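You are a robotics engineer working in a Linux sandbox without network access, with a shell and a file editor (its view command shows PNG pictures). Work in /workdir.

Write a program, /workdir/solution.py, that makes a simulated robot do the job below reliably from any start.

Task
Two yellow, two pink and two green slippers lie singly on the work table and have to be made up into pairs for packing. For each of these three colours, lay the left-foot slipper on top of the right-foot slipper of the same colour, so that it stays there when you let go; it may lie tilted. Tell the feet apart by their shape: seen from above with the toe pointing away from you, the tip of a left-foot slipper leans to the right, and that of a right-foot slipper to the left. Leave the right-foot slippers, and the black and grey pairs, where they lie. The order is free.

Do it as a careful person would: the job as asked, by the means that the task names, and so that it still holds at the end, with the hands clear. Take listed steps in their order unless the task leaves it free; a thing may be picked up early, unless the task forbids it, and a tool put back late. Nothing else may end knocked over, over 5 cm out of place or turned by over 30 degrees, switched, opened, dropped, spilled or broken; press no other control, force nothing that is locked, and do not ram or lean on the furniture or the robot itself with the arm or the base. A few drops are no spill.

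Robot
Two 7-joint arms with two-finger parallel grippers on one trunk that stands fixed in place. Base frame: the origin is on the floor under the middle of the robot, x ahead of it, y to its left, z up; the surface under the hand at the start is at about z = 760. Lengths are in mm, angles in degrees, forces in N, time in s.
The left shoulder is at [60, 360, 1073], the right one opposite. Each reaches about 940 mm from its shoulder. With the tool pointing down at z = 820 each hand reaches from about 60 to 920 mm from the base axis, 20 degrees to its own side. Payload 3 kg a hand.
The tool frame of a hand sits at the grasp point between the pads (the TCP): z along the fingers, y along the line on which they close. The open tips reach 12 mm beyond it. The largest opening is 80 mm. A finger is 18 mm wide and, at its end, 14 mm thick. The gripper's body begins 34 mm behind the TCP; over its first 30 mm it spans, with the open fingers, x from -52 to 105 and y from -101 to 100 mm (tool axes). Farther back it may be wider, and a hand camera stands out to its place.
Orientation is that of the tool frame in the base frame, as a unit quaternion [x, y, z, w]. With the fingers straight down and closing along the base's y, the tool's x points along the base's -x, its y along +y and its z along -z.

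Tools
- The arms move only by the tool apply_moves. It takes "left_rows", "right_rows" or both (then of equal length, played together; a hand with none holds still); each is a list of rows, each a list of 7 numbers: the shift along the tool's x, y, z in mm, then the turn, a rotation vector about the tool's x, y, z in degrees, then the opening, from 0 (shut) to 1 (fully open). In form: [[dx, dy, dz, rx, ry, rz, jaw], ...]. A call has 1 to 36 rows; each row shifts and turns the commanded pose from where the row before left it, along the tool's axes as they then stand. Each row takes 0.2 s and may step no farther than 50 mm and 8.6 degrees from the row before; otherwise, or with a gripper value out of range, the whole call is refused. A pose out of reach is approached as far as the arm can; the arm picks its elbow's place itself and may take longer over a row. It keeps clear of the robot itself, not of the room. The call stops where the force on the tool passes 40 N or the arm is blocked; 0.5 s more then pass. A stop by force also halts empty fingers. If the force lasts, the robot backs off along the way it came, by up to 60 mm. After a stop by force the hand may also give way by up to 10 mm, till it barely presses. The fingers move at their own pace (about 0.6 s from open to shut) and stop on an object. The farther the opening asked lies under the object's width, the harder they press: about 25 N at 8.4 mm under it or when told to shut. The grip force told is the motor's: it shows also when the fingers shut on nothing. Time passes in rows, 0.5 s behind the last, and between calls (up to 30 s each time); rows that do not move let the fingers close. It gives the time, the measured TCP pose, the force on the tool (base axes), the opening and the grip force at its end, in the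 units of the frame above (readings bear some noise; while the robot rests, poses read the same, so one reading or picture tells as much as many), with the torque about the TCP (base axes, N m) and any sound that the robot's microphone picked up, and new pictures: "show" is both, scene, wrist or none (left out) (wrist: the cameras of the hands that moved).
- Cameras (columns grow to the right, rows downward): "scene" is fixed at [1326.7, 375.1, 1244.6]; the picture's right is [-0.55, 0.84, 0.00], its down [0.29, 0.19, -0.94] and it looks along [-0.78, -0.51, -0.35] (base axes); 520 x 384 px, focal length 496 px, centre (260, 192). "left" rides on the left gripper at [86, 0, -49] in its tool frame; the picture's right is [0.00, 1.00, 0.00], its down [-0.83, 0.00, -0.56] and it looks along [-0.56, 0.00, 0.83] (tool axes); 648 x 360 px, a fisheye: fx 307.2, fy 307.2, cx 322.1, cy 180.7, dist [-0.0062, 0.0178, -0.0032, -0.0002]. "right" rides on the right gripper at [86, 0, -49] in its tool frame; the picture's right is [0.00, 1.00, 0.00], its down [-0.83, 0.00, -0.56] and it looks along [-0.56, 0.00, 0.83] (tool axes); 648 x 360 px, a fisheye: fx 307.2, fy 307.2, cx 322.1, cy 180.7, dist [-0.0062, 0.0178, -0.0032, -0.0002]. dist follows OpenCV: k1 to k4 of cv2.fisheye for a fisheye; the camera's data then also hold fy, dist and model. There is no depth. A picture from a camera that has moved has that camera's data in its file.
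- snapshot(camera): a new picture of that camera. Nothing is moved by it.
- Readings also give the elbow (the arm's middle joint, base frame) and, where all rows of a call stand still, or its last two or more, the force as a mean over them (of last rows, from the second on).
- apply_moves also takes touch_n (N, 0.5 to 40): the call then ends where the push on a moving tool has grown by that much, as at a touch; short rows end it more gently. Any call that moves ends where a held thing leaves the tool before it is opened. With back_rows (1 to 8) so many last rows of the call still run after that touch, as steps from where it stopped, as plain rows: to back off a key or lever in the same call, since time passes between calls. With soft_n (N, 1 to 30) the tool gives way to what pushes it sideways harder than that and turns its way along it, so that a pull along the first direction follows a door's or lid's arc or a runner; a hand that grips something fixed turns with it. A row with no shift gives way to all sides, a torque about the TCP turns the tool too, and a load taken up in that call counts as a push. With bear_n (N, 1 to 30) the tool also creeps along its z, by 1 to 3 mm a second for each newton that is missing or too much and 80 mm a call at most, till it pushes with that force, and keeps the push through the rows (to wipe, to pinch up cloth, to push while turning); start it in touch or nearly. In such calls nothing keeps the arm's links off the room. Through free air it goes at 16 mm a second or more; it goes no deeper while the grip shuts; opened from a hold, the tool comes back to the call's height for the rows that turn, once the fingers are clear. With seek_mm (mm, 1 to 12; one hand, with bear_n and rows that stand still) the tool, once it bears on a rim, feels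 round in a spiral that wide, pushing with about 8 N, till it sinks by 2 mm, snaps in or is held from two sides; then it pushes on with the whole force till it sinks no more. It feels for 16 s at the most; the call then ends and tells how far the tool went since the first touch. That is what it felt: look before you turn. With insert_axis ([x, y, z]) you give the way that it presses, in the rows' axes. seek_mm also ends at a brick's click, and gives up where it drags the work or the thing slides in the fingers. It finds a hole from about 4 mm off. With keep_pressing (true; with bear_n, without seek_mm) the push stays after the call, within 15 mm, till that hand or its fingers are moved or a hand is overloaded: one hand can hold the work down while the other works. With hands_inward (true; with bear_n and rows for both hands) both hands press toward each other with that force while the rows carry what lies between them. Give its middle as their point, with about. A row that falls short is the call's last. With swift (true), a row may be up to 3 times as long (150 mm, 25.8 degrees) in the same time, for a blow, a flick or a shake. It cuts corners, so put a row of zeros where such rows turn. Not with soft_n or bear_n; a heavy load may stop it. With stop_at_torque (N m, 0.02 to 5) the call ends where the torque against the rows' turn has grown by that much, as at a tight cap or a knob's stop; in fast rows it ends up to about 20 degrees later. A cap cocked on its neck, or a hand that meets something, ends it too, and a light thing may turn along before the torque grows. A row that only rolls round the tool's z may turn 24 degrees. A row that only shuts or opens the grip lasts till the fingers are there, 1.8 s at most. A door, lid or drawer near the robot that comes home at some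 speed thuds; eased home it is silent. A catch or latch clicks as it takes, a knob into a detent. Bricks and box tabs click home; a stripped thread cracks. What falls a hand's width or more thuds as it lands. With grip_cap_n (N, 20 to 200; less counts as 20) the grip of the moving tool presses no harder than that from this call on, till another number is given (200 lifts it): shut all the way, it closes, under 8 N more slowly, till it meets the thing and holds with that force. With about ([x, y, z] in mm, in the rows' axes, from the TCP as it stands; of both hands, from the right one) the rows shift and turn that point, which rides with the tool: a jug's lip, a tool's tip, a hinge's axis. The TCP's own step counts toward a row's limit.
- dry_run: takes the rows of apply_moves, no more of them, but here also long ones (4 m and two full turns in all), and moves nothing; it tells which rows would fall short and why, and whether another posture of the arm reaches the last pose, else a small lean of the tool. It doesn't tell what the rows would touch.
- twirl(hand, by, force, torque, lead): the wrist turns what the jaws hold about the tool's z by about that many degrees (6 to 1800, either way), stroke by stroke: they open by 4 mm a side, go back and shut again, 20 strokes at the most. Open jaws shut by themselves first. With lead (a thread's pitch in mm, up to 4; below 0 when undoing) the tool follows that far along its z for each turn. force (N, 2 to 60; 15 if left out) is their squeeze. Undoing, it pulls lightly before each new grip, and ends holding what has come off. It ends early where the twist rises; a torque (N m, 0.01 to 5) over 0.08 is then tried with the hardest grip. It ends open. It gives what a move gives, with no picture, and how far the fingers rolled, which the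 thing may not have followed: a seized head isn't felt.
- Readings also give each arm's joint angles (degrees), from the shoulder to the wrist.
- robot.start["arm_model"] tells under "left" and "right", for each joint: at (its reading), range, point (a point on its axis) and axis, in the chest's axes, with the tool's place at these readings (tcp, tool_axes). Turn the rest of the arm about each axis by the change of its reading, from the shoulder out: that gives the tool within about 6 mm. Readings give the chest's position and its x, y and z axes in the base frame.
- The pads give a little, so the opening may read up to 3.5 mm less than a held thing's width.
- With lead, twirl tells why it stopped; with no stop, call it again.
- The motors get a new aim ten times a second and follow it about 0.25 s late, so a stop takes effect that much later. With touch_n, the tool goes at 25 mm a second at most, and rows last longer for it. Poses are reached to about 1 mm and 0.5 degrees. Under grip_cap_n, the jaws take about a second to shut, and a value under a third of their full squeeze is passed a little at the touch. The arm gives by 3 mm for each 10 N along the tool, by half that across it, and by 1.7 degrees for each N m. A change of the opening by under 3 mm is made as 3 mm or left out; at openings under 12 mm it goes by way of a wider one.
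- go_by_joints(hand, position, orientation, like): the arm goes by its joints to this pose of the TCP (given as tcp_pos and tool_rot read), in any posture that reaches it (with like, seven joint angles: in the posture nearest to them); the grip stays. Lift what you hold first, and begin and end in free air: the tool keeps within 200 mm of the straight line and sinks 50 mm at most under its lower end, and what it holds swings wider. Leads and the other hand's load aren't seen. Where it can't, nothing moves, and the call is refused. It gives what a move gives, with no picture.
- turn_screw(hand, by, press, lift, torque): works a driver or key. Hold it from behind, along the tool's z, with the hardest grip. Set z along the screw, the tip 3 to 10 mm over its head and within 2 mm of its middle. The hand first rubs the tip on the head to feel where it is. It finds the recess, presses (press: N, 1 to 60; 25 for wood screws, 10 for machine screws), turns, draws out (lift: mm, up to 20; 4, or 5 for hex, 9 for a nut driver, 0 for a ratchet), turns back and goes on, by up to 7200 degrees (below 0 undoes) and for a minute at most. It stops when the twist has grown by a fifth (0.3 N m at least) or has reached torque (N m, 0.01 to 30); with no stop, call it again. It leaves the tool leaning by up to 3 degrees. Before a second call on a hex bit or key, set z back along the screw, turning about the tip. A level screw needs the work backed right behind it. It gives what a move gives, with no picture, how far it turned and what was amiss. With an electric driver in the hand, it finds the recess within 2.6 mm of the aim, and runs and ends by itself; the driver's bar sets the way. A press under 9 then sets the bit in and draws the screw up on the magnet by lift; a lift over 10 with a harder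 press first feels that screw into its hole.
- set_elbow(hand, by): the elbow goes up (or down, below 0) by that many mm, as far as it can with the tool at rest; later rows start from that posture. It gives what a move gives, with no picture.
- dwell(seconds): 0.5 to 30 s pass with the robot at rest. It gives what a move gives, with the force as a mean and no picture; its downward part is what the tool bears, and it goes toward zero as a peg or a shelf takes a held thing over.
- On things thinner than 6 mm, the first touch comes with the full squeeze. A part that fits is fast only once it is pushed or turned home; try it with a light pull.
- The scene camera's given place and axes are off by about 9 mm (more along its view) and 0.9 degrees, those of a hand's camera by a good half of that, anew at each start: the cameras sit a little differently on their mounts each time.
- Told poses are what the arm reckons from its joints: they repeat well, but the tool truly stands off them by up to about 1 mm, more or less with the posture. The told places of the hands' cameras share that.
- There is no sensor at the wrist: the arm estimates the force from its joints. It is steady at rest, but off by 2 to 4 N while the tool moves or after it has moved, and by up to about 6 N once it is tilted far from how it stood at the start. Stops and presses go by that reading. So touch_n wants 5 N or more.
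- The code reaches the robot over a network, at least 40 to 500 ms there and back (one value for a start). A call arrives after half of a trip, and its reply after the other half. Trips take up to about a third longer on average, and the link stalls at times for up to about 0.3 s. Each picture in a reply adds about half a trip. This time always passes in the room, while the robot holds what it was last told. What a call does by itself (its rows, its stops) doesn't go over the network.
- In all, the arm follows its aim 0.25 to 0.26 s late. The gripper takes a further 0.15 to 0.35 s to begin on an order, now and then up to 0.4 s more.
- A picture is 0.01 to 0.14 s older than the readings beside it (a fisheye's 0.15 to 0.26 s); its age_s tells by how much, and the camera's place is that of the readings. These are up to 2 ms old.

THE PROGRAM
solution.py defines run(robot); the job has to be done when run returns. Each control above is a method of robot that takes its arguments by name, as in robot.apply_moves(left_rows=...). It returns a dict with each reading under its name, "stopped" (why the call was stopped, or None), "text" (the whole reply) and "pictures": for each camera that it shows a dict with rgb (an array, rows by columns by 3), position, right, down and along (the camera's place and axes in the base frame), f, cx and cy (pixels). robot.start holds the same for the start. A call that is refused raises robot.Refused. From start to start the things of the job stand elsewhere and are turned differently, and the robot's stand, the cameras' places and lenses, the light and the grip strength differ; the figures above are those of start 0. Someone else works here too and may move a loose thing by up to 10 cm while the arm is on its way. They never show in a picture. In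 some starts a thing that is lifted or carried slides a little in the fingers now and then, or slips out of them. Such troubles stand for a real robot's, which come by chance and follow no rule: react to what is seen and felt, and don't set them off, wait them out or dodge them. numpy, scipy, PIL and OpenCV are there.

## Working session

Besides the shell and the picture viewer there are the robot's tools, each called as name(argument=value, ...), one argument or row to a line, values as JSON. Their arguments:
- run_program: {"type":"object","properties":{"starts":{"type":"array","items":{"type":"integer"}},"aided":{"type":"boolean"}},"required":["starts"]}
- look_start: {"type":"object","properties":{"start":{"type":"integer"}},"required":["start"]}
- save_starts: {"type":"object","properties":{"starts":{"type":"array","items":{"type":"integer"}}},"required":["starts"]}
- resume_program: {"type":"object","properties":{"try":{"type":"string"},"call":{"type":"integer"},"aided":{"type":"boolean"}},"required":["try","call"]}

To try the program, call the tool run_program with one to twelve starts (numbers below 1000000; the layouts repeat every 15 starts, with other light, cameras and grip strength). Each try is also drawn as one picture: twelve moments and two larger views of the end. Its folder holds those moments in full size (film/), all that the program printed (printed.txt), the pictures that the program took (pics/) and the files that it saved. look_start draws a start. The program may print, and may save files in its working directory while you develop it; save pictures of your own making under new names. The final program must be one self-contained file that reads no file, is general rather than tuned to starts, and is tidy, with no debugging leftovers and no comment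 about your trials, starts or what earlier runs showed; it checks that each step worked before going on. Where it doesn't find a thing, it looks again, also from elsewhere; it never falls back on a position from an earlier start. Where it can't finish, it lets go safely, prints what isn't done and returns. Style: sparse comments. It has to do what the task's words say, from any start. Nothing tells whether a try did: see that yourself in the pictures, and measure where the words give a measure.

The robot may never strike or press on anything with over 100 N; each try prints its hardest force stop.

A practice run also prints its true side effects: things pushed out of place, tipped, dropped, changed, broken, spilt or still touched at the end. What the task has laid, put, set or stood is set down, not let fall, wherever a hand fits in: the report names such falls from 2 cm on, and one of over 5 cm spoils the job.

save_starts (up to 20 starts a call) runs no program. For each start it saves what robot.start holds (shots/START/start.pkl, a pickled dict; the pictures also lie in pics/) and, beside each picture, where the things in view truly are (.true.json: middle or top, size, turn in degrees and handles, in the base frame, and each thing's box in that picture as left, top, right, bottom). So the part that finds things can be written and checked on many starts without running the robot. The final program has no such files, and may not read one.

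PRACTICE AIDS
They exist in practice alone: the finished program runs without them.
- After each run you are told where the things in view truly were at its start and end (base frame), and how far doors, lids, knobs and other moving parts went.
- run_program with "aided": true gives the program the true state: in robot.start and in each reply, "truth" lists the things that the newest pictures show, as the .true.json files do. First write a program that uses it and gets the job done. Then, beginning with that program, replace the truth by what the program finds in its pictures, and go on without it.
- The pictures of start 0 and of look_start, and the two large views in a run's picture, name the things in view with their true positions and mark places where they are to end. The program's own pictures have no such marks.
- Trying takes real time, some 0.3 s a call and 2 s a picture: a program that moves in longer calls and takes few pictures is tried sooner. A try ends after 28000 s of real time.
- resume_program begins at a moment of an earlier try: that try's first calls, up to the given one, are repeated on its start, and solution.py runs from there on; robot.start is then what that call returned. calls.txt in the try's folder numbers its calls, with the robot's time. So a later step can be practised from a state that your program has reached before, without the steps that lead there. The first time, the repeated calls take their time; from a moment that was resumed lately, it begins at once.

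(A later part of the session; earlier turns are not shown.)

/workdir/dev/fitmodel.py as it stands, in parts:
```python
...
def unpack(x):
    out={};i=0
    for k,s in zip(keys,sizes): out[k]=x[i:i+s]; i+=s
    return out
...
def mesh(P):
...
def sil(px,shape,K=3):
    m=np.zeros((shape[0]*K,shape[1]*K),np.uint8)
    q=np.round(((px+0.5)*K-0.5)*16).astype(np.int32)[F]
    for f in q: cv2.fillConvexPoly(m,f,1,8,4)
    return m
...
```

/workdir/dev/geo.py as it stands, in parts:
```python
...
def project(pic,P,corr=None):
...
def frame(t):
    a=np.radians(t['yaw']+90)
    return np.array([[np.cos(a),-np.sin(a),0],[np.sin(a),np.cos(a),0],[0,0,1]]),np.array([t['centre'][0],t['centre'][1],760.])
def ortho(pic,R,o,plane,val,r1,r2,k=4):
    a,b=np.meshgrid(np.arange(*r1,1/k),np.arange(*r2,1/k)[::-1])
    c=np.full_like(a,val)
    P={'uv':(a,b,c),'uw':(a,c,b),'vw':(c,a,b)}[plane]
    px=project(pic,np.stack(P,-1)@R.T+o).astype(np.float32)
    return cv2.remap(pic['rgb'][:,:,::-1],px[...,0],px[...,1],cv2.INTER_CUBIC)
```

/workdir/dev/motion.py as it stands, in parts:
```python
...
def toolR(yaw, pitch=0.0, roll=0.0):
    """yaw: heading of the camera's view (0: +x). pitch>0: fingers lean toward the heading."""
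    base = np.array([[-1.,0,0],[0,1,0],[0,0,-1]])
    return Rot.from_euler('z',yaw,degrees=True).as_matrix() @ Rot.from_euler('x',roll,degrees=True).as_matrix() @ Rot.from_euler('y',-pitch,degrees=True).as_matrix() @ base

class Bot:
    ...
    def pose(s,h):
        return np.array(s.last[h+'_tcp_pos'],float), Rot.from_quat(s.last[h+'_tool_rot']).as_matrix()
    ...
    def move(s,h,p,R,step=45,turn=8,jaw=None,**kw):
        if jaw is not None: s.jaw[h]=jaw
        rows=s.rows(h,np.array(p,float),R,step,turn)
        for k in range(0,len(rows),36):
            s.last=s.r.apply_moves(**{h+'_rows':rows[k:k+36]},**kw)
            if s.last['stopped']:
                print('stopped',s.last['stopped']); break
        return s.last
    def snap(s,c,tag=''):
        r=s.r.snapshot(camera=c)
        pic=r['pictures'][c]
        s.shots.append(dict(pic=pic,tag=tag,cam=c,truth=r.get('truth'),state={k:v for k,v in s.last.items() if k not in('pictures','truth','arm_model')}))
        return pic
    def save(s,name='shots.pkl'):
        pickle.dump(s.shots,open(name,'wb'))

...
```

run_program(
  starts=[1],
  aided=true,
)

```text
start 1: the program ran to its end; ended at 60 s after 40 calls; force stops 0; side effects: none; picture: runs/004_start1/film.png
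truly, at the start (base frame, mm): yellow left-foot slipper middle [506.0, -48.0, 798.0], turned -82.0 degrees; yellow right-foot slipper middle [415.0, -206.0, 798.0], turned 86.0 degrees; pink left-foot slipper middle [414.0, 198.0, 796.0], turned -85.0 degrees; pink right-foot slipper middle [426.0, 72.0, 796.0], turned -85.0 degrees; green left-foot slipper middle [768.0, 71.0, 800.0], turned -85.0 degrees; green right-foot slipper middle [781.0, -70.0, 800.0], turned -85.0 degrees; loop tie middle [523.0, -351.0, 782.0]; loop tie middle [523.0, -352.0, 783.0]; loop tie middle [524.0, -344.0, 778.0]; loop tie middle [521.0, -340.0, 776.0]; loop tie middle [519.0, -357.0, 783.0]; loop tie middle [518.0, -362.0, 783.0]; loop tie middle [519.0, -364.0, 783.0]; loop tie middle [519.0, -368.0, 782.0]; loop tie middle [516.0, -372.0, 782.0]; clear plastic bag middle [533.0, -374.0, 777.0]
truly, at the end (base frame, mm): yellow left-foot slipper middle [506.0, -48.0, 798.0], turned -82.0 degrees; yellow right-foot slipper middle [415.0, -206.0, 798.0], turned 86.0 degrees; pink left-foot slipper middle [414.0, 198.0, 796.0], turned -85.0 degrees; pink right-foot slipper middle [426.0, 72.0, 796.0], turned -85.0 degrees; green left-foot slipper middle [768.0, 71.0, 800.0], turned -85.0 degrees; green right-foot slipper middle [781.0, -70.0, 800.0], turned -85.0 degrees; black right-foot slipper middle [636.0, 297.0, 801.0], turned -169.0 degrees; hang tag middle [323.0, 297.0, 766.0], turned -36.0 degrees; hang tag middle [314.0, 293.0, 764.0], turned -93.0 degrees; loop tie middle [521.0, -340.0, 776.0]; hang tag middle [313.0, 312.0, 774.0], turned 1.0 degrees; loop tie middle [524.0, -344.0, 778.0]; hang tag middle [302.0, 295.0, 767.0], turned -4.0 degrees; hang tag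 middle [330.0, 326.0, 773.0], turned -119.0 degrees; loop tie middle [523.0, -351.0, 782.0]; hang tag middle [337.0, 325.0, 765.0], turned 87.0 degrees
```

```bash
cd /workdir; cat > dev/showhand.py <<'EOF'
import sys; sys.path.insert(0,'dev')
from geo import *
import pickle,glob
S=pickle.load(open(sorted(glob.glob('runs/*'))[-1]+'/shots.pkl','rb'))
out=[]
for i,pl in [(0,'uw'),(6,'uw'),(2,'vw'),(4,'vw')]:
    s=S[i]; o=np.array(s['state']['left_tcp_pos']); R=Rot.from_quat(s['state']['left_tool_rot']).as_matrix()@np.diag([1,1,-1])
    print((s['pic']['position']-o)@R)
    im=ortho(s['pic'],R,o,pl,0,(-120,120),(-30,130),k=3).copy()
    for a in range(-120,120,20):
        for c in range(-20,130,20): cv2.circle(im,((a+120)*3,(130-c)*3),1 if a or c else 3,(0,0,255),-1)
    out.append(im)
cv2.imwrite('tmp/a.png',np.vstack([np.hstack(out[:2]),np.hstack(out[2:])]))
EOF
python3 dev/showhand.py
```

```text
[   1.4 -329.9   39.4]
[ -1.04291234 329.00091639  -1.11325892]
[-299.24284332   -0.97147003   40.6195392 ]
[-229.26964514   -2.13929027   11.06088858]
```

View /workdir/tmp/a.png

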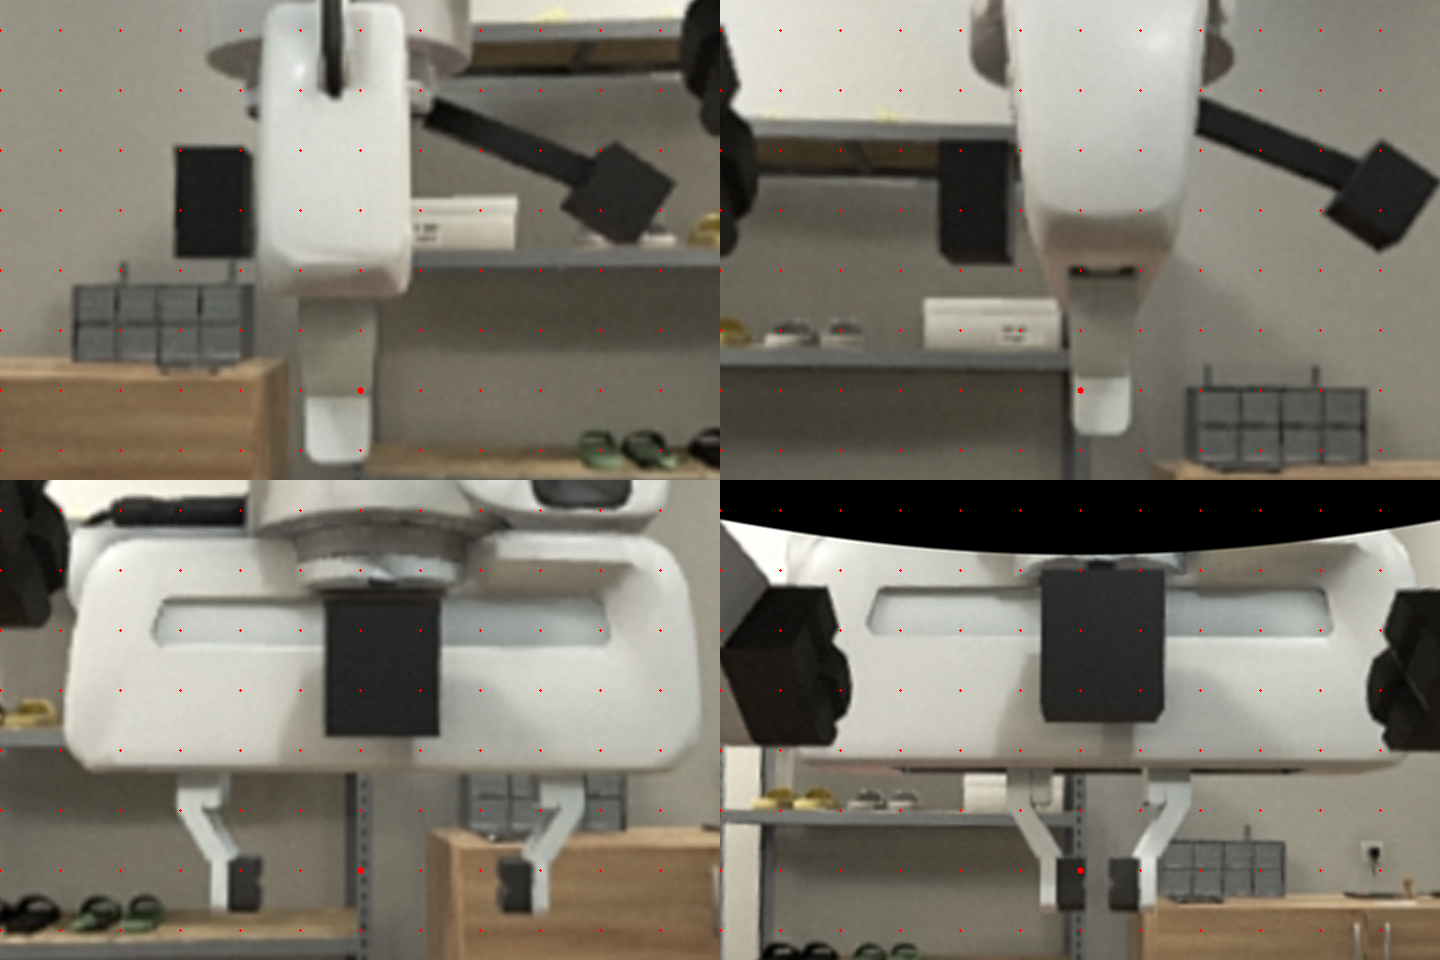

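```bash
cd /workdir; cat > dev/exp1.py <<'EOF'

def rx(a): return Rot.from_euler('x',a,degrees=True).as_matrix()
def ry(a): return Rot.from_euler('y',a,degrees=True).as_matrix()
def rz(a): return Rot.from_euler('z',a,degrees=True).as_matrix()
def tframe(t): return rz(t['yaw']+90),np.array([t['centre'][0],t['centre'][1],760.])
def tell(b,tag,col,r=None):
    r=r or b.last
    print(tag,[(t['name'].split()[1][0],t['centre'],t['yaw'],t['tilt'],t['foot_top_z']) for t in r['truth'] if t['name'].startswith(col)])
def turn_to(b,h,p,yaw):
    q,R=b.pose(h)
    y0=np.degrees(np.arctan2(-R[1,0],-R[0,0]))
    sg=1 if h=='right' else -1
    y0=(sg*y0+90)%360-90; y1=(sg*yaw+90)%360-90
    b.move(h,(q+p)/2,toolR(sg*(y0+y1)/2)); b.move(h,p,toolR(yaw))
def stack(b,T,h,col,side,alpha,roll,gu,gw,back=25,op=26,tilt=19):
    robot=b.r
    L=T[col+' left-foot slipper']; Q=T[col+' right-foot slipper']; k=L['size'][1]/254
    R,o=tframe(L)
    Rg=rx(side*roll)@ry(-alpha)@np.diag([1.,-1,-1])
    pg=np.array([gu,(43.5 if side>0 else -44)*k,gw+30*(k-1)])
    Rt=R@Rg; pt=o+R@pg
    turn_to(b,h,pt+[-50,0,200],L['yaw']+270)
    b.move(h,pt-Rt[:,2]*70+[0,0,30],Rt,jaw=op/80)
    b.move(h,pt-Rt[:,2]*40,Rt); b.snap(h,'pre')
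    b.move(h,pt,Rt,step=8,touch_n=8); b.move(h,pt,Rt,step=8,touch_n=8)
    print('at',(b.pose(h)[0]-pt).round(1),b.last[h+'_wrist_force'],b.last[h+'_joint angles']); b.snap(h,'at'); tell(b,'before',col)
    b.jaw[h]=0
    b.last=robot.apply_moves(**{h+'_rows':[[0,0,0,0,0,0,0]]})
    print('shut',b.last[h+'_opening'],b.last[h+'_finger_force'],b.last[h+'_wrist_force'],b.last[h+'_torque']); tell(b,'shut',col); b.snap(h,'shut')
    b.move(h,pt+[0,0,120],Rt,step=20); b.last=robot.dwell(seconds=1)
    print('up',b.last[h+'_opening'],b.last[h+'_finger_force'],b.last[h+'_wrist_force'],b.last[h+'_torque']); b.snap(h,'up'); b.snap('scene','up'); tell(b,'up',col)
    R2,o2=tframe(Q)
    same=R2[0,0]>0
    Rs=R2@(np.eye(3) if same else rz(180))@ry(-tilt if same else tilt)
    apex=o2+R2@np.array([12*k,3,76*k])
    uc=(8+back) if same else (8-back)
    os_=apex-Rs@np.array([uc*k,0,0])
    Rp=Rs@Rg; pp=os_+Rs@pg
    b.move(h,pp+[0,0,60],Rp,step=25); b.move(h,pp+[0,0,15],Rp,step=15); b.last=robot.dwell(seconds=.5); print(b.last[h+'_wrist_force'],(b.pose(h)[0]-pp).round(1)); b.snap(h,'over');b.snap('scene','over'); tell(b,'over',col)
    b.move(h,pp+[0,0,-10],Rp,step=3,touch_n=5)
    print('down',(b.pose(h)[0]-pp).round(1),b.last[h+'_wrist_force'],b.last[h+'_torque']); b.snap('scene','down'); tell(b,'down',col)
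    b.jaw[h]=op/80
    b.last=robot.apply_moves(**{h+'_rows':[[0,0,0,0,0,0,op/80]]}); b.last=robot.dwell(seconds=1); tell(b,'open',col)
    p,Rp=b.pose(h)
    b.move(h,p-Rp[:,2]*50,Rp,step=10); b.move(h,p-Rp[:,2]*50+[0,0,100],Rp); b.last=robot.dwell(seconds=3); b.snap(h,'end'); b.snap('scene','end'); tell(b,'end',col)
    b.move(h,[450,350 if h=='left' else -350,1100],toolR(180))
EOF
cat dev/motion.py dev/exp1.py > solution.py; cat >> solution.py <<'EOF'
def run(robot):
    b=Bot(robot)
    T={t['name']:t for t in robot.start['truth']}
    try:
        stack(b,T,'left','pink',1,35,12,9,43)
        stack(b,T,'right','yellow',-1,35,12,9,43)
        stack(b,T,'right','green',-1,35,12,9,43)
    finally: b.save()
EOF
```

```text
(no output)
```

run_program(
  starts=[1],
  aided=true,
)

```text
start 1: the program ran to its end; ended at 144 s after 87 calls; force stops 1, the hardest at 55 N; side effects: none; picture: runs/005_start1/film.png
truly, at the start (base frame, mm): yellow left-foot slipper middle [506.0, -48.0, 798.0], turned -82.0 degrees; yellow right-foot slipper middle [415.0, -206.0, 798.0], turned 86.0 degrees; pink left-foot slipper middle [414.0, 198.0, 796.0], turned -85.0 degrees; pink right-foot slipper middle [426.0, 72.0, 796.0], turned -85.0 degrees; green left-foot slipper middle [768.0, 71.0, 800.0], turned -85.0 degrees; green right-foot slipper middle [781.0, -70.0, 800.0], turned -85.0 degrees; loop tie middle [523.0, -351.0, 782.0]; loop tie middle [523.0, -352.0, 783.0]; loop tie middle [524.0, -344.0, 778.0]; loop tie middle [521.0, -340.0, 776.0]; loop tie middle [519.0, -357.0, 783.0]; loop tie middle [518.0, -362.0, 783.0]; loop tie middle [519.0, -364.0, 783.0]; loop tie middle [519.0, -368.0, 782.0]; loop tie middle [516.0,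 -372.0, 782.0]; clear plastic bag middle [533.0, -374.0, 777.0]
truly, at the end (base frame, mm): yellow left-foot slipper middle [435.0, -216.0, 864.0], turned -94.0 degrees; yellow right-foot slipper middle [414.0, -206.0, 798.0], turned 86.0 degrees; pink left-foot slipper middle [378.0, 188.0, 796.0], turned -84.0 degrees; pink right-foot slipper middle [426.0, 72.0, 796.0], turned -85.0 degrees; green left-foot slipper middle [754.0, -78.0, 867.0], turned -82.0 degrees; green right-foot slipper middle [782.0, -69.0, 800.0], turned -84.0 degrees; loop tie middle [518.0, -362.0, 783.0]; loop tie middle [519.0, -357.0, 783.0]; loop tie middle [519.0, -364.0, 783.0]; loop tie middle [516.0, -372.0, 782.0]; loop tie middle [519.0, -368.0, 782.0]; loop tie middle [523.0, -352.0, 783.0]; loop tie middle [523.0, -351.0, 782.0]; loop tie middle [524.0, -344.0, 778.0]; loop tie middle [521.0, -340.0, 776.0]; clear plastic bag middle [533.0, -374.0, 777.0]
 -105.2, 24.5, -62.5]
before [('l', [506.0, -48.0, 798.0], -82.0, 0, [760.0, 836.0]), ('r', [415.0, -206.0, 798.0], 86.0, 0, [760.0, 836.0])]
shut 4.9 41.5 [-3.3, -2.6, 3.1] [0.32, 0.0, 0.22]
shut [('l', [505.0, -51.0, 797.0], -81.0, 3, [756.0, 837.0]), ('r', [415.0, -206.0, 798.0], 86.0, 0, [760.0, 836.0])]
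up 4.2 42.1 [-1.8, 0.4, -1.7] [0.19, -0.12, -0.17]
up [('l', [504.0, -50.0, 912.0], -81.0, 3, [869.0, 956.0]), ('r', [415.0, -206.0, 798.0], 86.0, 0, [760.0, 836.0])]
[-1.9, -1.6, -0.6] [ 1.2  0.5 15.4]
over [('l', [429.0, -212.0, 879.0], -92.0, 12, [815.0, 943.0]), ('r', [415.0, -206.0, 798.0], 86.0, 0, [760.0, 836.0])]
stopped stopped in row 7 (right hand): the force on the tool changed by as much as was asked; the commanded pose now lies on the row's line, as far along as the tool got
down [ 0.7 -0.4  1.2] [-0.7, -1.2, 0.0] [0.26, -0.01, 0.06]
down [('l', [429.0, -213.0, 864.0], -92.0, 12, [799.0, 929.0]), ('r', [414.0, -206.0, 798.0], 86.0, 0, [760.0, 836.0])]
open [('l', [435.0, -216.0, 864.0], -94.0, 19, [785.0, 943.0]), ('r', [414.0, -206.0, 798.0], 86.0, 0, [760.0, 836.0])]
end [('l', [435.0, -216.0, 864.0], -94.0, 19, [785.0, 943.0]), ('r', [414.0, -206.0, 798.0], 86.0, 0, [760.0, 836.0])]
at [ 1.  -0.7 -0.2] [-2.5, -1.2, -0.9] [49.3, 65.0, -27.7, 72.9, -11.2, 22.2, -137.0]
before [('l', [768.0, 71.0, 800.0], -85.0, 0, [760.0, 839.0]), ('r', [781.0, -70.0, 800.0], -85.0, 0, [760.0, 840.0])]
shut 4.9 41.6 [0.0, -1.0, 4.5] [0.49, 0.29, 0.1]
shut [('l', [768.0, 69.0, 800.0], -83.0, 4, [756.0, 844.0]), ('r', [781.0, -70.0, 800.0], -85.0, 0, [760.0, 840.0])]
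up 4.2 41.7 [-1.9, 0.3, -2.4] [0.16, -0.01, 0.04]
up [('l', [768.0, 69.0, 908.0], -84.0, 8, [853.0, 964.0]), ('r', [781.0, -70.0, 800.0], -85.0, 0, [760.0, 840.0])]
[-1.6, -1.2, -1.5] [-0.1 -0.4 14.4]
over [('l', [752.0, -73.0, 875.0], -85.0, 25, [780.0, 970.0]), ('r', [782.0, -70.0, 800.0], -84.0, 0, [760.0, 840.0])]
stopped stopped in row 3 (right hand): the force on the tool changed by as much as was asked; the commanded pose now lies on the row's line, as far along as the tool got
down [ 0.1 -0.2 12. ] [-2.1, -1.1, -3.2] [0.28, -0.05, 0.13]
down [('l', [751.0, -72.0, 873.0], -85.0, 24, [779.0, 966.0]), ('r', [782.0, -69.0, 800.0], -84.0, 0, [760.0, 840.0])]
open [('l', [754.0, -78.0, 867.0], -82.0, 20, [783.0, 952.0]), ('r', [782.0, -69.0, 800.0], -84.0, 0, [760.0, 840.0])]
end [('l', [754.0, -78.0, 867.0], -82.0, 20, [783.0, 952.0]), ('r', [782.0, -69.0, 800.0], -84.0, 0, [760.0, 840.0])]
```

```bash
cd /workdir; head -22 runs/005_start1/printed.txt | cut -c1-230
```

```text
stopped stopped in row 2 (left hand): the force on the tool passed its limit at 55 N (the readings are from after the stop); the commanded pose is now the measured one
stopped stopped in row 2 (left hand): the force on the tool changed by as much as was asked; the commanded pose now lies on the row's line, as far along as the tool got
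stopped stopped in row 1 (left hand): the force on the tool changed by as much as was asked; the commanded pose now lies on the row's line, as far along as the tool got
at [-24.2  -9.4  43.5] [1.3, -0.8, -0.8] [-14.8, -1.3, 38.0, 161.7, -107.7, 25.6, -51.8]
before [('l', [378.0, 188.0, 795.0], -84.0, 0, [760.0, 831.0]), ('r', [426.0, 72.0, 796.0], -85.0, 0, [760.0, 831.0])]
shut 0.0 32.6 [1.3, -0.7, -1.1] [0.05, 0.18, 0.1]
shut [('l', [378.0, 188.0, 796.0], -84.0, 0, [760.0, 831.0]), ('r', [426.0, 72.0, 796.0], -85.0, 0, [760.0, 831.0])]
up 0.0 31.4 [0.8, -0.9, -1.0] [0.16, 0.06, 0.1]
up [('l', [378.0, 188.0, 796.0], -84.0, 0, [760.0, 831.0]), ('r', [426.0, 72.0, 796.0], -85.0, 0, [760.0, 831.0])]
[0.7, 0.2, 1.0] [-0.2 -0.1 15.1]
over [('l', [378.0, 188.0, 796.0], -84.0, 0, [760.0, 831.0]), ('r', [426.0, 72.0, 796.0], -85.0, 0, [760.0, 831.0])]
down [ 0.1  0.3 -9.2] [0.8, -1.4, 1.4] [0.02, 0.21, 0.28]
down [('l', [378.0, 188.0, 796.0], -84.0, 0, [760.0, 831.0]), ('r', [426.0, 72.0, 796.0], -85.0, 0, [760.0, 831.0])]
open [('l', [378.0, 188.0, 796.0], -84.0, 0, [760.0, 831.0]), ('r', [426.0, 72.0, 796.0], -85.0, 0, [760.0, 831.0])]
end [('l', [378.0, 188.0, 796.0], -84.0, 0, [760.0, 831.0]), ('r', [426.0, 72.0, 796.0], -85.0, 0, [760.0, 831.0])]
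at [ 0.6  0.  -0.6] [-1.4, 0.5, -0.7] [25.3, 25.2, 5.0, 130.7, -105.2, 24.5, -62.5]
before [('l', [506.0, -48.0, 798.0], -82.0, 0, [760.0, 836.0]), ('r', [415.0, -206.0, 798.0], 86.0, 0, [760.0, 836.0])]
shut 4.9 41.5 [-3.3, -2.6, 3.1] [0.32, 0.0, 0.22]
shut [('l', [505.0, -51.0, 797.0], -81.0, 3, [756.0, 837.0]), ('r', [415.0, -206.0, 798.0], 86.0, 0, [760.0, 836.0])]
up 4.2 42.1 [-1.8, 0.4, -1.7] [0.19, -0.12, -0.17]
up [('l', [504.0, -50.0, 912.0], -81.0, 3, [869.0, 956.0]), ('r', [415.0, -206.0, 798.0], 86.0, 0, [760.0, 836.0])]
[-1.9, -1.6, -0.6] [ 1.2  0.5 15.4]
```

View /workdir/runs/005_start1/film.png

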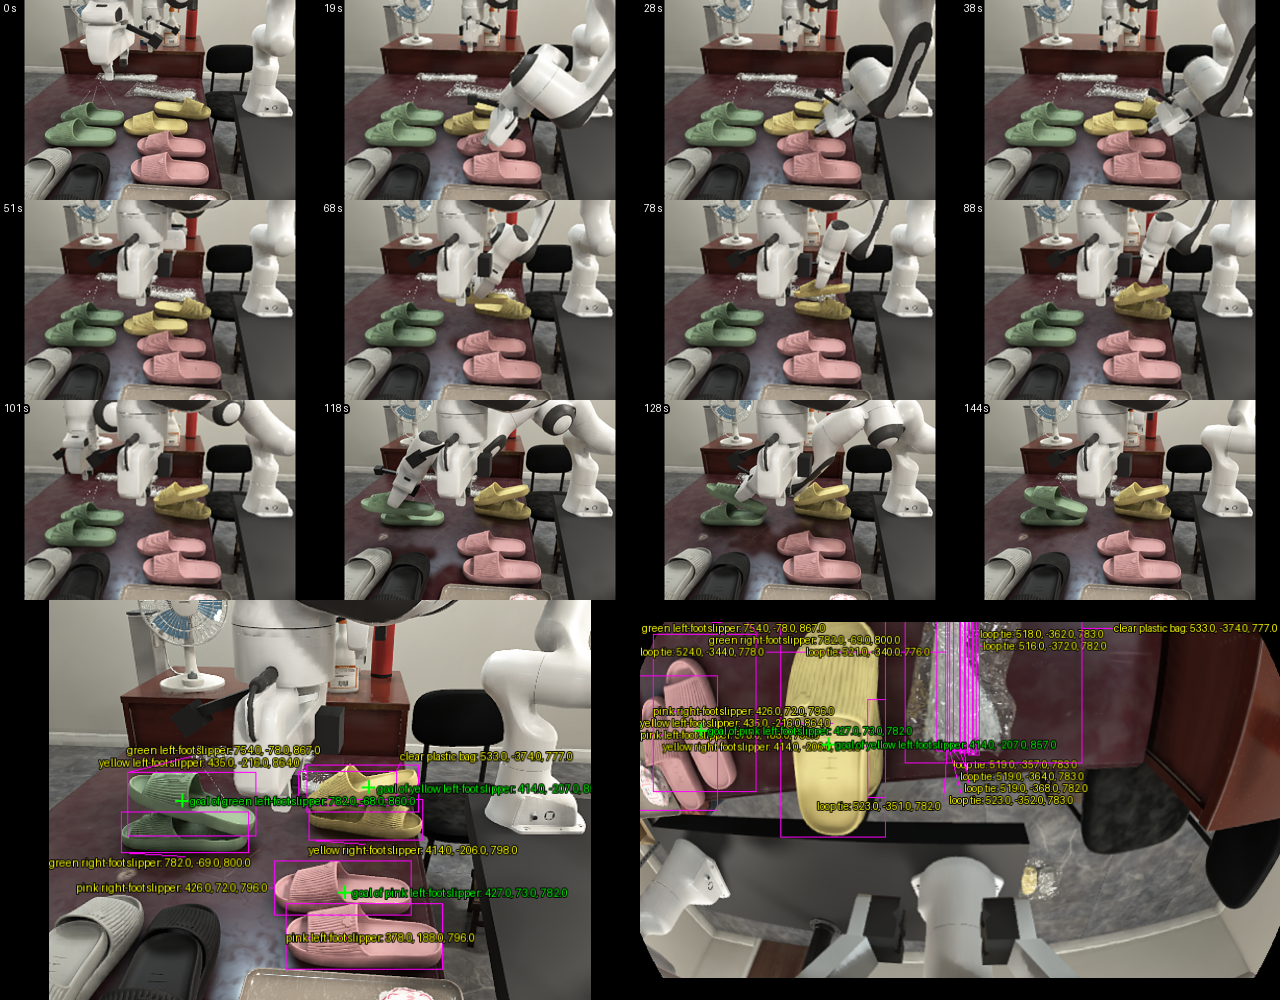

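save_starts(
  starts=[15,16,17,18,19,20,21,22,23,24,25,26,27,28,29,30,31,32,33,34],
)

```text
shots/15: start.pkl, pics/000_scene.true.json, pics/000_right.true.json, pics/000_left.true.json
shots/16: start.pkl, pics/000_scene.true.json, pics/000_right.true.json, pics/000_left.true.json
shots/17: start.pkl, pics/000_scene.true.json, pics/000_right.true.json, pics/000_left.true.json
shots/18: start.pkl, pics/000_scene.true.json, pics/000_right.true.json, pics/000_left.true.json
shots/19: start.pkl, pics/000_scene.true.json, pics/000_right.true.json, pics/000_left.true.json
shots/20: start.pkl, pics/000_scene.true.json, pics/000_right.true.json, pics/000_left.true.json
shots/21: start.pkl, pics/000_scene.true.json, pics/000_right.true.json, pics/000_left.true.json
shots/22: start.pkl, pics/000_scene.true.json, pics/000_right.true.json, pics/000_left.true.json
shots/23: start.pkl, pics/000_scene.true.json, pics/000_right.true.json, pics/000_left.true.json
shots/24: start.pkl, pics/000_scene.true.json, pics/000_right.true.json, pics/000_left.true.json
shots/25: start.pkl, pics/000_scene.true.json, pics/000_right.true.json, pics/000_left.true.json
shots/26: start.pkl, pics/000_scene.true.json, pics/000_right.true.json, pics/000_left.true.json
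shots/27: start.pkl, pics/000_scene.true.json, pics/000_right.true.json, pics/000_left.true.json
shots/28: start.pkl, pics/000_scene.true.json, pics/000_right.true.json, pics/000_left.true.json
shots/29: start.pkl, pics/000_scene.true.json, pics/000_right.true.json, pics/000_left.true.json
shots/30: start.pkl, pics/000_scene.true.json, pics/000_right.true.json, pics/000_left.true.json
shots/31: start.pkl, pics/000_scene.true.json, pics/000_right.true.json, pics/000_left.true.json
shots/32: start.pkl, pics/000_scene.true.json, pics/000_right.true.json, pics/000_left.true.json
shots/33: start.pkl, pics/000_scene.true.json, pics/000_right.true.json, pics/000_left.true.json
shots/34: start.pkl, pics/000_scene.true.json, pics/000_right.true.json, pics/000_left.true.json
```

save_starts(
  starts=[35,36,37,38,39,40,41,42,43,44,45,46,47,48,49,50,51,52,53,54],
)

```text
shots/35: start.pkl, pics/000_scene.true.json, pics/000_right.true.json, pics/000_left.true.json
shots/36: start.pkl, pics/000_scene.true.json, pics/000_right.true.json, pics/000_left.true.json
shots/37: start.pkl, pics/000_scene.true.json, pics/000_right.true.json, pics/000_left.true.json
shots/38: start.pkl, pics/000_scene.true.json, pics/000_right.true.json, pics/000_left.true.json
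shots/39: start.pkl, pics/000_scene.true.json, pics/000_right.true.json, pics/000_left.true.json
shots/40: start.pkl, pics/000_scene.true.json, pics/000_right.true.json, pics/000_left.true.json
shots/41: start.pkl, pics/000_scene.true.json, pics/000_right.true.json, pics/000_left.true.json
shots/42: start.pkl, pics/000_scene.true.json, pics/000_right.true.json, pics/000_left.true.json
shots/43: start.pkl, pics/000_scene.true.json, pics/000_right.true.json, pics/000_left.true.json
shots/44: start.pkl, pics/000_scene.true.json, pics/000_right.true.json, pics/000_left.true.json
shots/45: start.pkl, pics/000_scene.true.json, pics/000_right.true.json, pics/000_left.true.json
shots/46: start.pkl, pics/000_scene.true.json, pics/000_right.true.json, pics/000_left.true.json
shots/47: start.pkl, pics/000_scene.true.json, pics/000_right.true.json, pics/000_left.true.json
shots/48: start.pkl, pics/000_scene.true.json, pics/000_right.true.json, pics/000_left.true.json
shots/49: start.pkl, pics/000_scene.true.json, pics/000_right.true.json, pics/000_left.true.json
shots/50: start.pkl, pics/000_scene.true.json, pics/000_right.true.json, pics/000_left.true.json
shots/51: start.pkl, pics/000_scene.true.json, pics/000_right.true.json, pics/000_left.true.json
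shots/52: start.pkl, pics/000_scene.true.json, pics/000_right.true.json, pics/000_left.true.json
shots/53: start.pkl, pics/000_scene.true.json, pics/000_right.true.json, pics/000_left.true.json
shots/54: start.pkl, pics/000_scene.true.json, pics/000_right.true.json, pics/000_left.true.json
```

```bash
cd /workdir; cat > dev/colstat.py <<'EOF'
from fitmodel import *
import json
x,_=pickle.load(open('dev/fit_model.pkl','rb')); V=mesh(unpack(x))
def truth(s):
    T={}
    for c in ['scene','left','right']:
        for t in json.load(open(f'shots/{s}/pics/000_{c}.true.json'))['things']: T[t['name']]=t
    return T
D={k:[] for k in ['yellow','pink','green','bg']}
rows=[]
for s in range(55):
    d=pickle.load(open(f'shots/{s}/start.pkl','rb')); T=truth(s)
    if s>=15:
        T0=truth(s%15); dd=max(np.abs(np.array(T[n]['centre'])-T0[n]['centre']).max() for n in T if n.split()[0] in D and n in T0)
        if dd>0: print(s,'layout differs',dd)
    for cam in ['left','right']:
        pic=d['pictures'][cam]; lab={}
        for n,t in T.items():
            if n.split()[0] in D:
                R,o=frame(t); W=V*t['size'][1]/254*[1,1 if 'left' in n else -1,1]
                lab[n.split()[0]]=lab.get(n.split()[0],0)|sil(project(pic,W@R.T+o),(360,648),1)
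        al=cv2.dilate(lab['yellow']|lab['pink']|lab['green'],np.ones((15,15)))
        im=cv2.GaussianBlur(pic['rgb'],(0,0),1)
        g=np.stack(np.meshgrid(np.arange(320,980,3),np.arange(-450,450,3)),-1).reshape(-1,2); px=project(pic,np.c_[g,np.full(len(g),760)]).round().astype(int)
        ok=(px[:,0]>20)&(px[:,0]<628)&(px[:,1]>0)&(px[:,1]<240); px=px[ok]; px=px[al[px[:,1],px[:,0]]==0]
        D['bg'].append((s,im[px[:,1],px[:,0]]))
        row=[s,pic['f']]+list(np.median(im[px[:,1],px[:,0]],0))
        for c in lab:
            m=cv2.erode(lab[c],np.ones((9,9))); m[240:]=0
            for c2 in lab:
                if c2!=c: m[lab[c2]>0]=0
            D[c].append((s,im[m>0]))
        rows.append(row)
pickle.dump(D,open('tmp/col.pkl','wb'))
rows=np.array(rows); print(rows.min(0),rows.max(0))
W=600; img=np.full((W,2*W,3),255,np.uint8)
for c,col in [('bg',(90,90,90)),('yellow',(0,200,220)),('pink',(200,100,255)),('green',(0,160,0))]:
    for s,p in D[c]:
        if len(p)<50: continue
        p=p[np.random.randint(len(p),size=300)].astype(float)+8
        a=np.log(p[:,0]/p[:,1]); b=np.log(p[:,2]/p[:,1]); l=np.log(p.mean(1))
        X=np.clip((a+.6)/1.5*W,0,W-1).astype(int); img[np.clip((0.5-b)/1.5*W,0,W-1).astype(int),X]=col
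        img[np.clip((5.7-l)/3*W,0,W-1).astype(int),X+W]=col
for a in np.arange(-.4,.9,.2):
    for o in (0,W): cv2.putText(img,'%.1f'%a,(int((a+.6)/1.5*W)+o-10,W-5),0,.4,(0,0,0))
for b in np.arange(-.8,.5,.2): cv2.putText(img,'%.1f'%b,(0,int((.5-b)/1.5*W)+4),0,.4,(0,0,0))
for l in (30,50,70,100,150,220): cv2.putText(img,str(l),(W,int((5.7-np.log(l))/3*W)+4),0,.4,(0,0,0))
cv2.imwrite('tmp/a.png',img)
EOF
python3 dev/colstat.py
```

```text
15 layout differs 1.0
25 layout differs 1.0
30 layout differs 1.0
33 layout differs 1.0
34 layout differs 1.0
35 layout differs 1.0
47 layout differs 1.0
48 layout differs 1.0
49 layout differs 1.0
[  0.  307.2  50.   35.   35. ] [ 54.  307.2 108.   92.  114. ]
```

View /workdir/tmp/a.png

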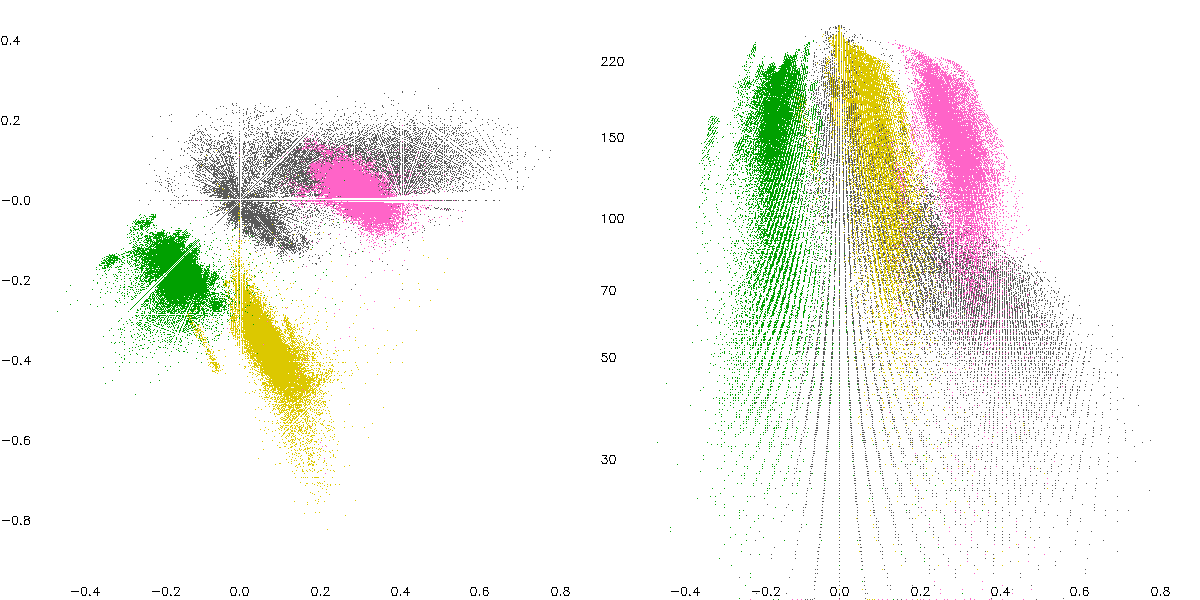

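```bash
cd /workdir; python3 -c "
import pickle,numpy as np,cv2
S=pickle.load(open('runs/005_start1/shots.pkl','rb'))
print([(i,s['tag'],s['cam']) for i,s in enumerate(S)])
ims=[s['pic']['rgb'][:,:,::-1] for s in S]
cv2.imwrite('tmp/a.png',np.vstack([np.hstack([ims[i] for i in r]) for r in [(20,21),(22,23),(25,28)]]))
"
```

```text
[(0, 'pre', 'left'), (1, 'at', 'left'), (2, 'shut', 'left'), (3, 'up', 'left'), (4, 'up', 'scene'), (5, 'over', 'left'), (6, 'over', 'scene'), (7, 'down', 'scene'), (8, 'end', 'left'), (9, 'end', 'scene'), (10, 'pre', 'right'), (11, 'at', 'right'), (12, 'shut', 'right'), (13, 'up', 'right'), (14, 'up', 'scene'), (15, 'over', 'right'), (16, 'over', 'scene'), (17, 'down', 'scene'), (18, 'end', 'right'), (19, 'end', 'scene'), (20, 'pre', 'right'), (21, 'at', 'right'), (22, 'shut', 'right'), (23, 'up', 'right'), (24, 'up', 'scene'), (25, 'over', 'right'), (26, 'over', 'scene'), (27, 'down', 'scene'), (28, 'end', 'right'), (29, 'end', 'scene')]
```

View /workdir/tmp/a.png

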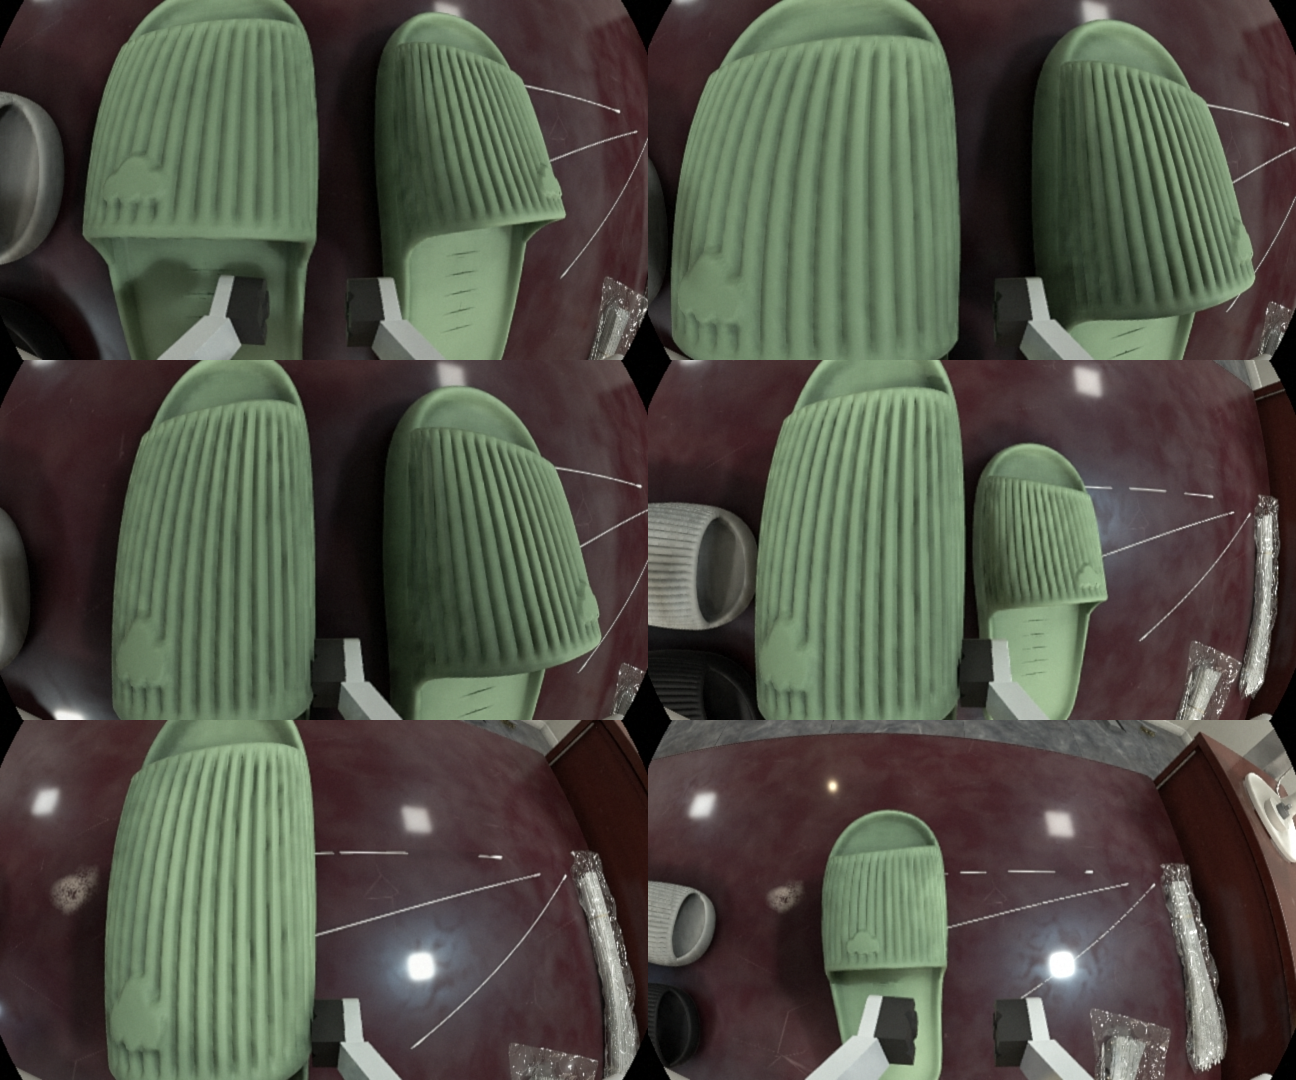

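```bash
cd /workdir; cat dev/motion.py dev/exp1.py > solution.py; cat >> solution.py <<'EOF'
def run(robot):
    b=Bot(robot)
    for c in ('scene','left','right'):
        b.shots.append(dict(pic=robot.start['pictures'][c],tag='start',cam=c,truth=robot.start.get('truth'),state={k:v for k,v in robot.start.items() if k not in('pictures','truth')}))
    def shot(h,tag):
        b.last=robot.dwell(seconds=0.5); b.snap(h,tag); print(h,tag,b.pose(h)[0],b.last[h+'_joint angles'],b.last[h+'_elbow'])
    def down(h,c):
        R=toolR(180,-34); b.move(h,np.array(c)-R@[86,0,-49.],R); shot(h,'down')
    for h,s in (('left',1),('right',-1)):
        b.move(h,[480,s*330,1080],toolR(-s*80,5)); shot(h,'side')
        b.move(h,[420,s*480,1120],toolR(-s*175))
    for h,s in (('left',1),('right',-1)):
        down(h,[490,s*150-30,1130]); down(h,[760,s*150-60,1130])
        b.move(h,[420,s*480,1120],toolR(180))
    b.snap('scene','end')
    b.save()
EOF
```

```text
(no output)
```

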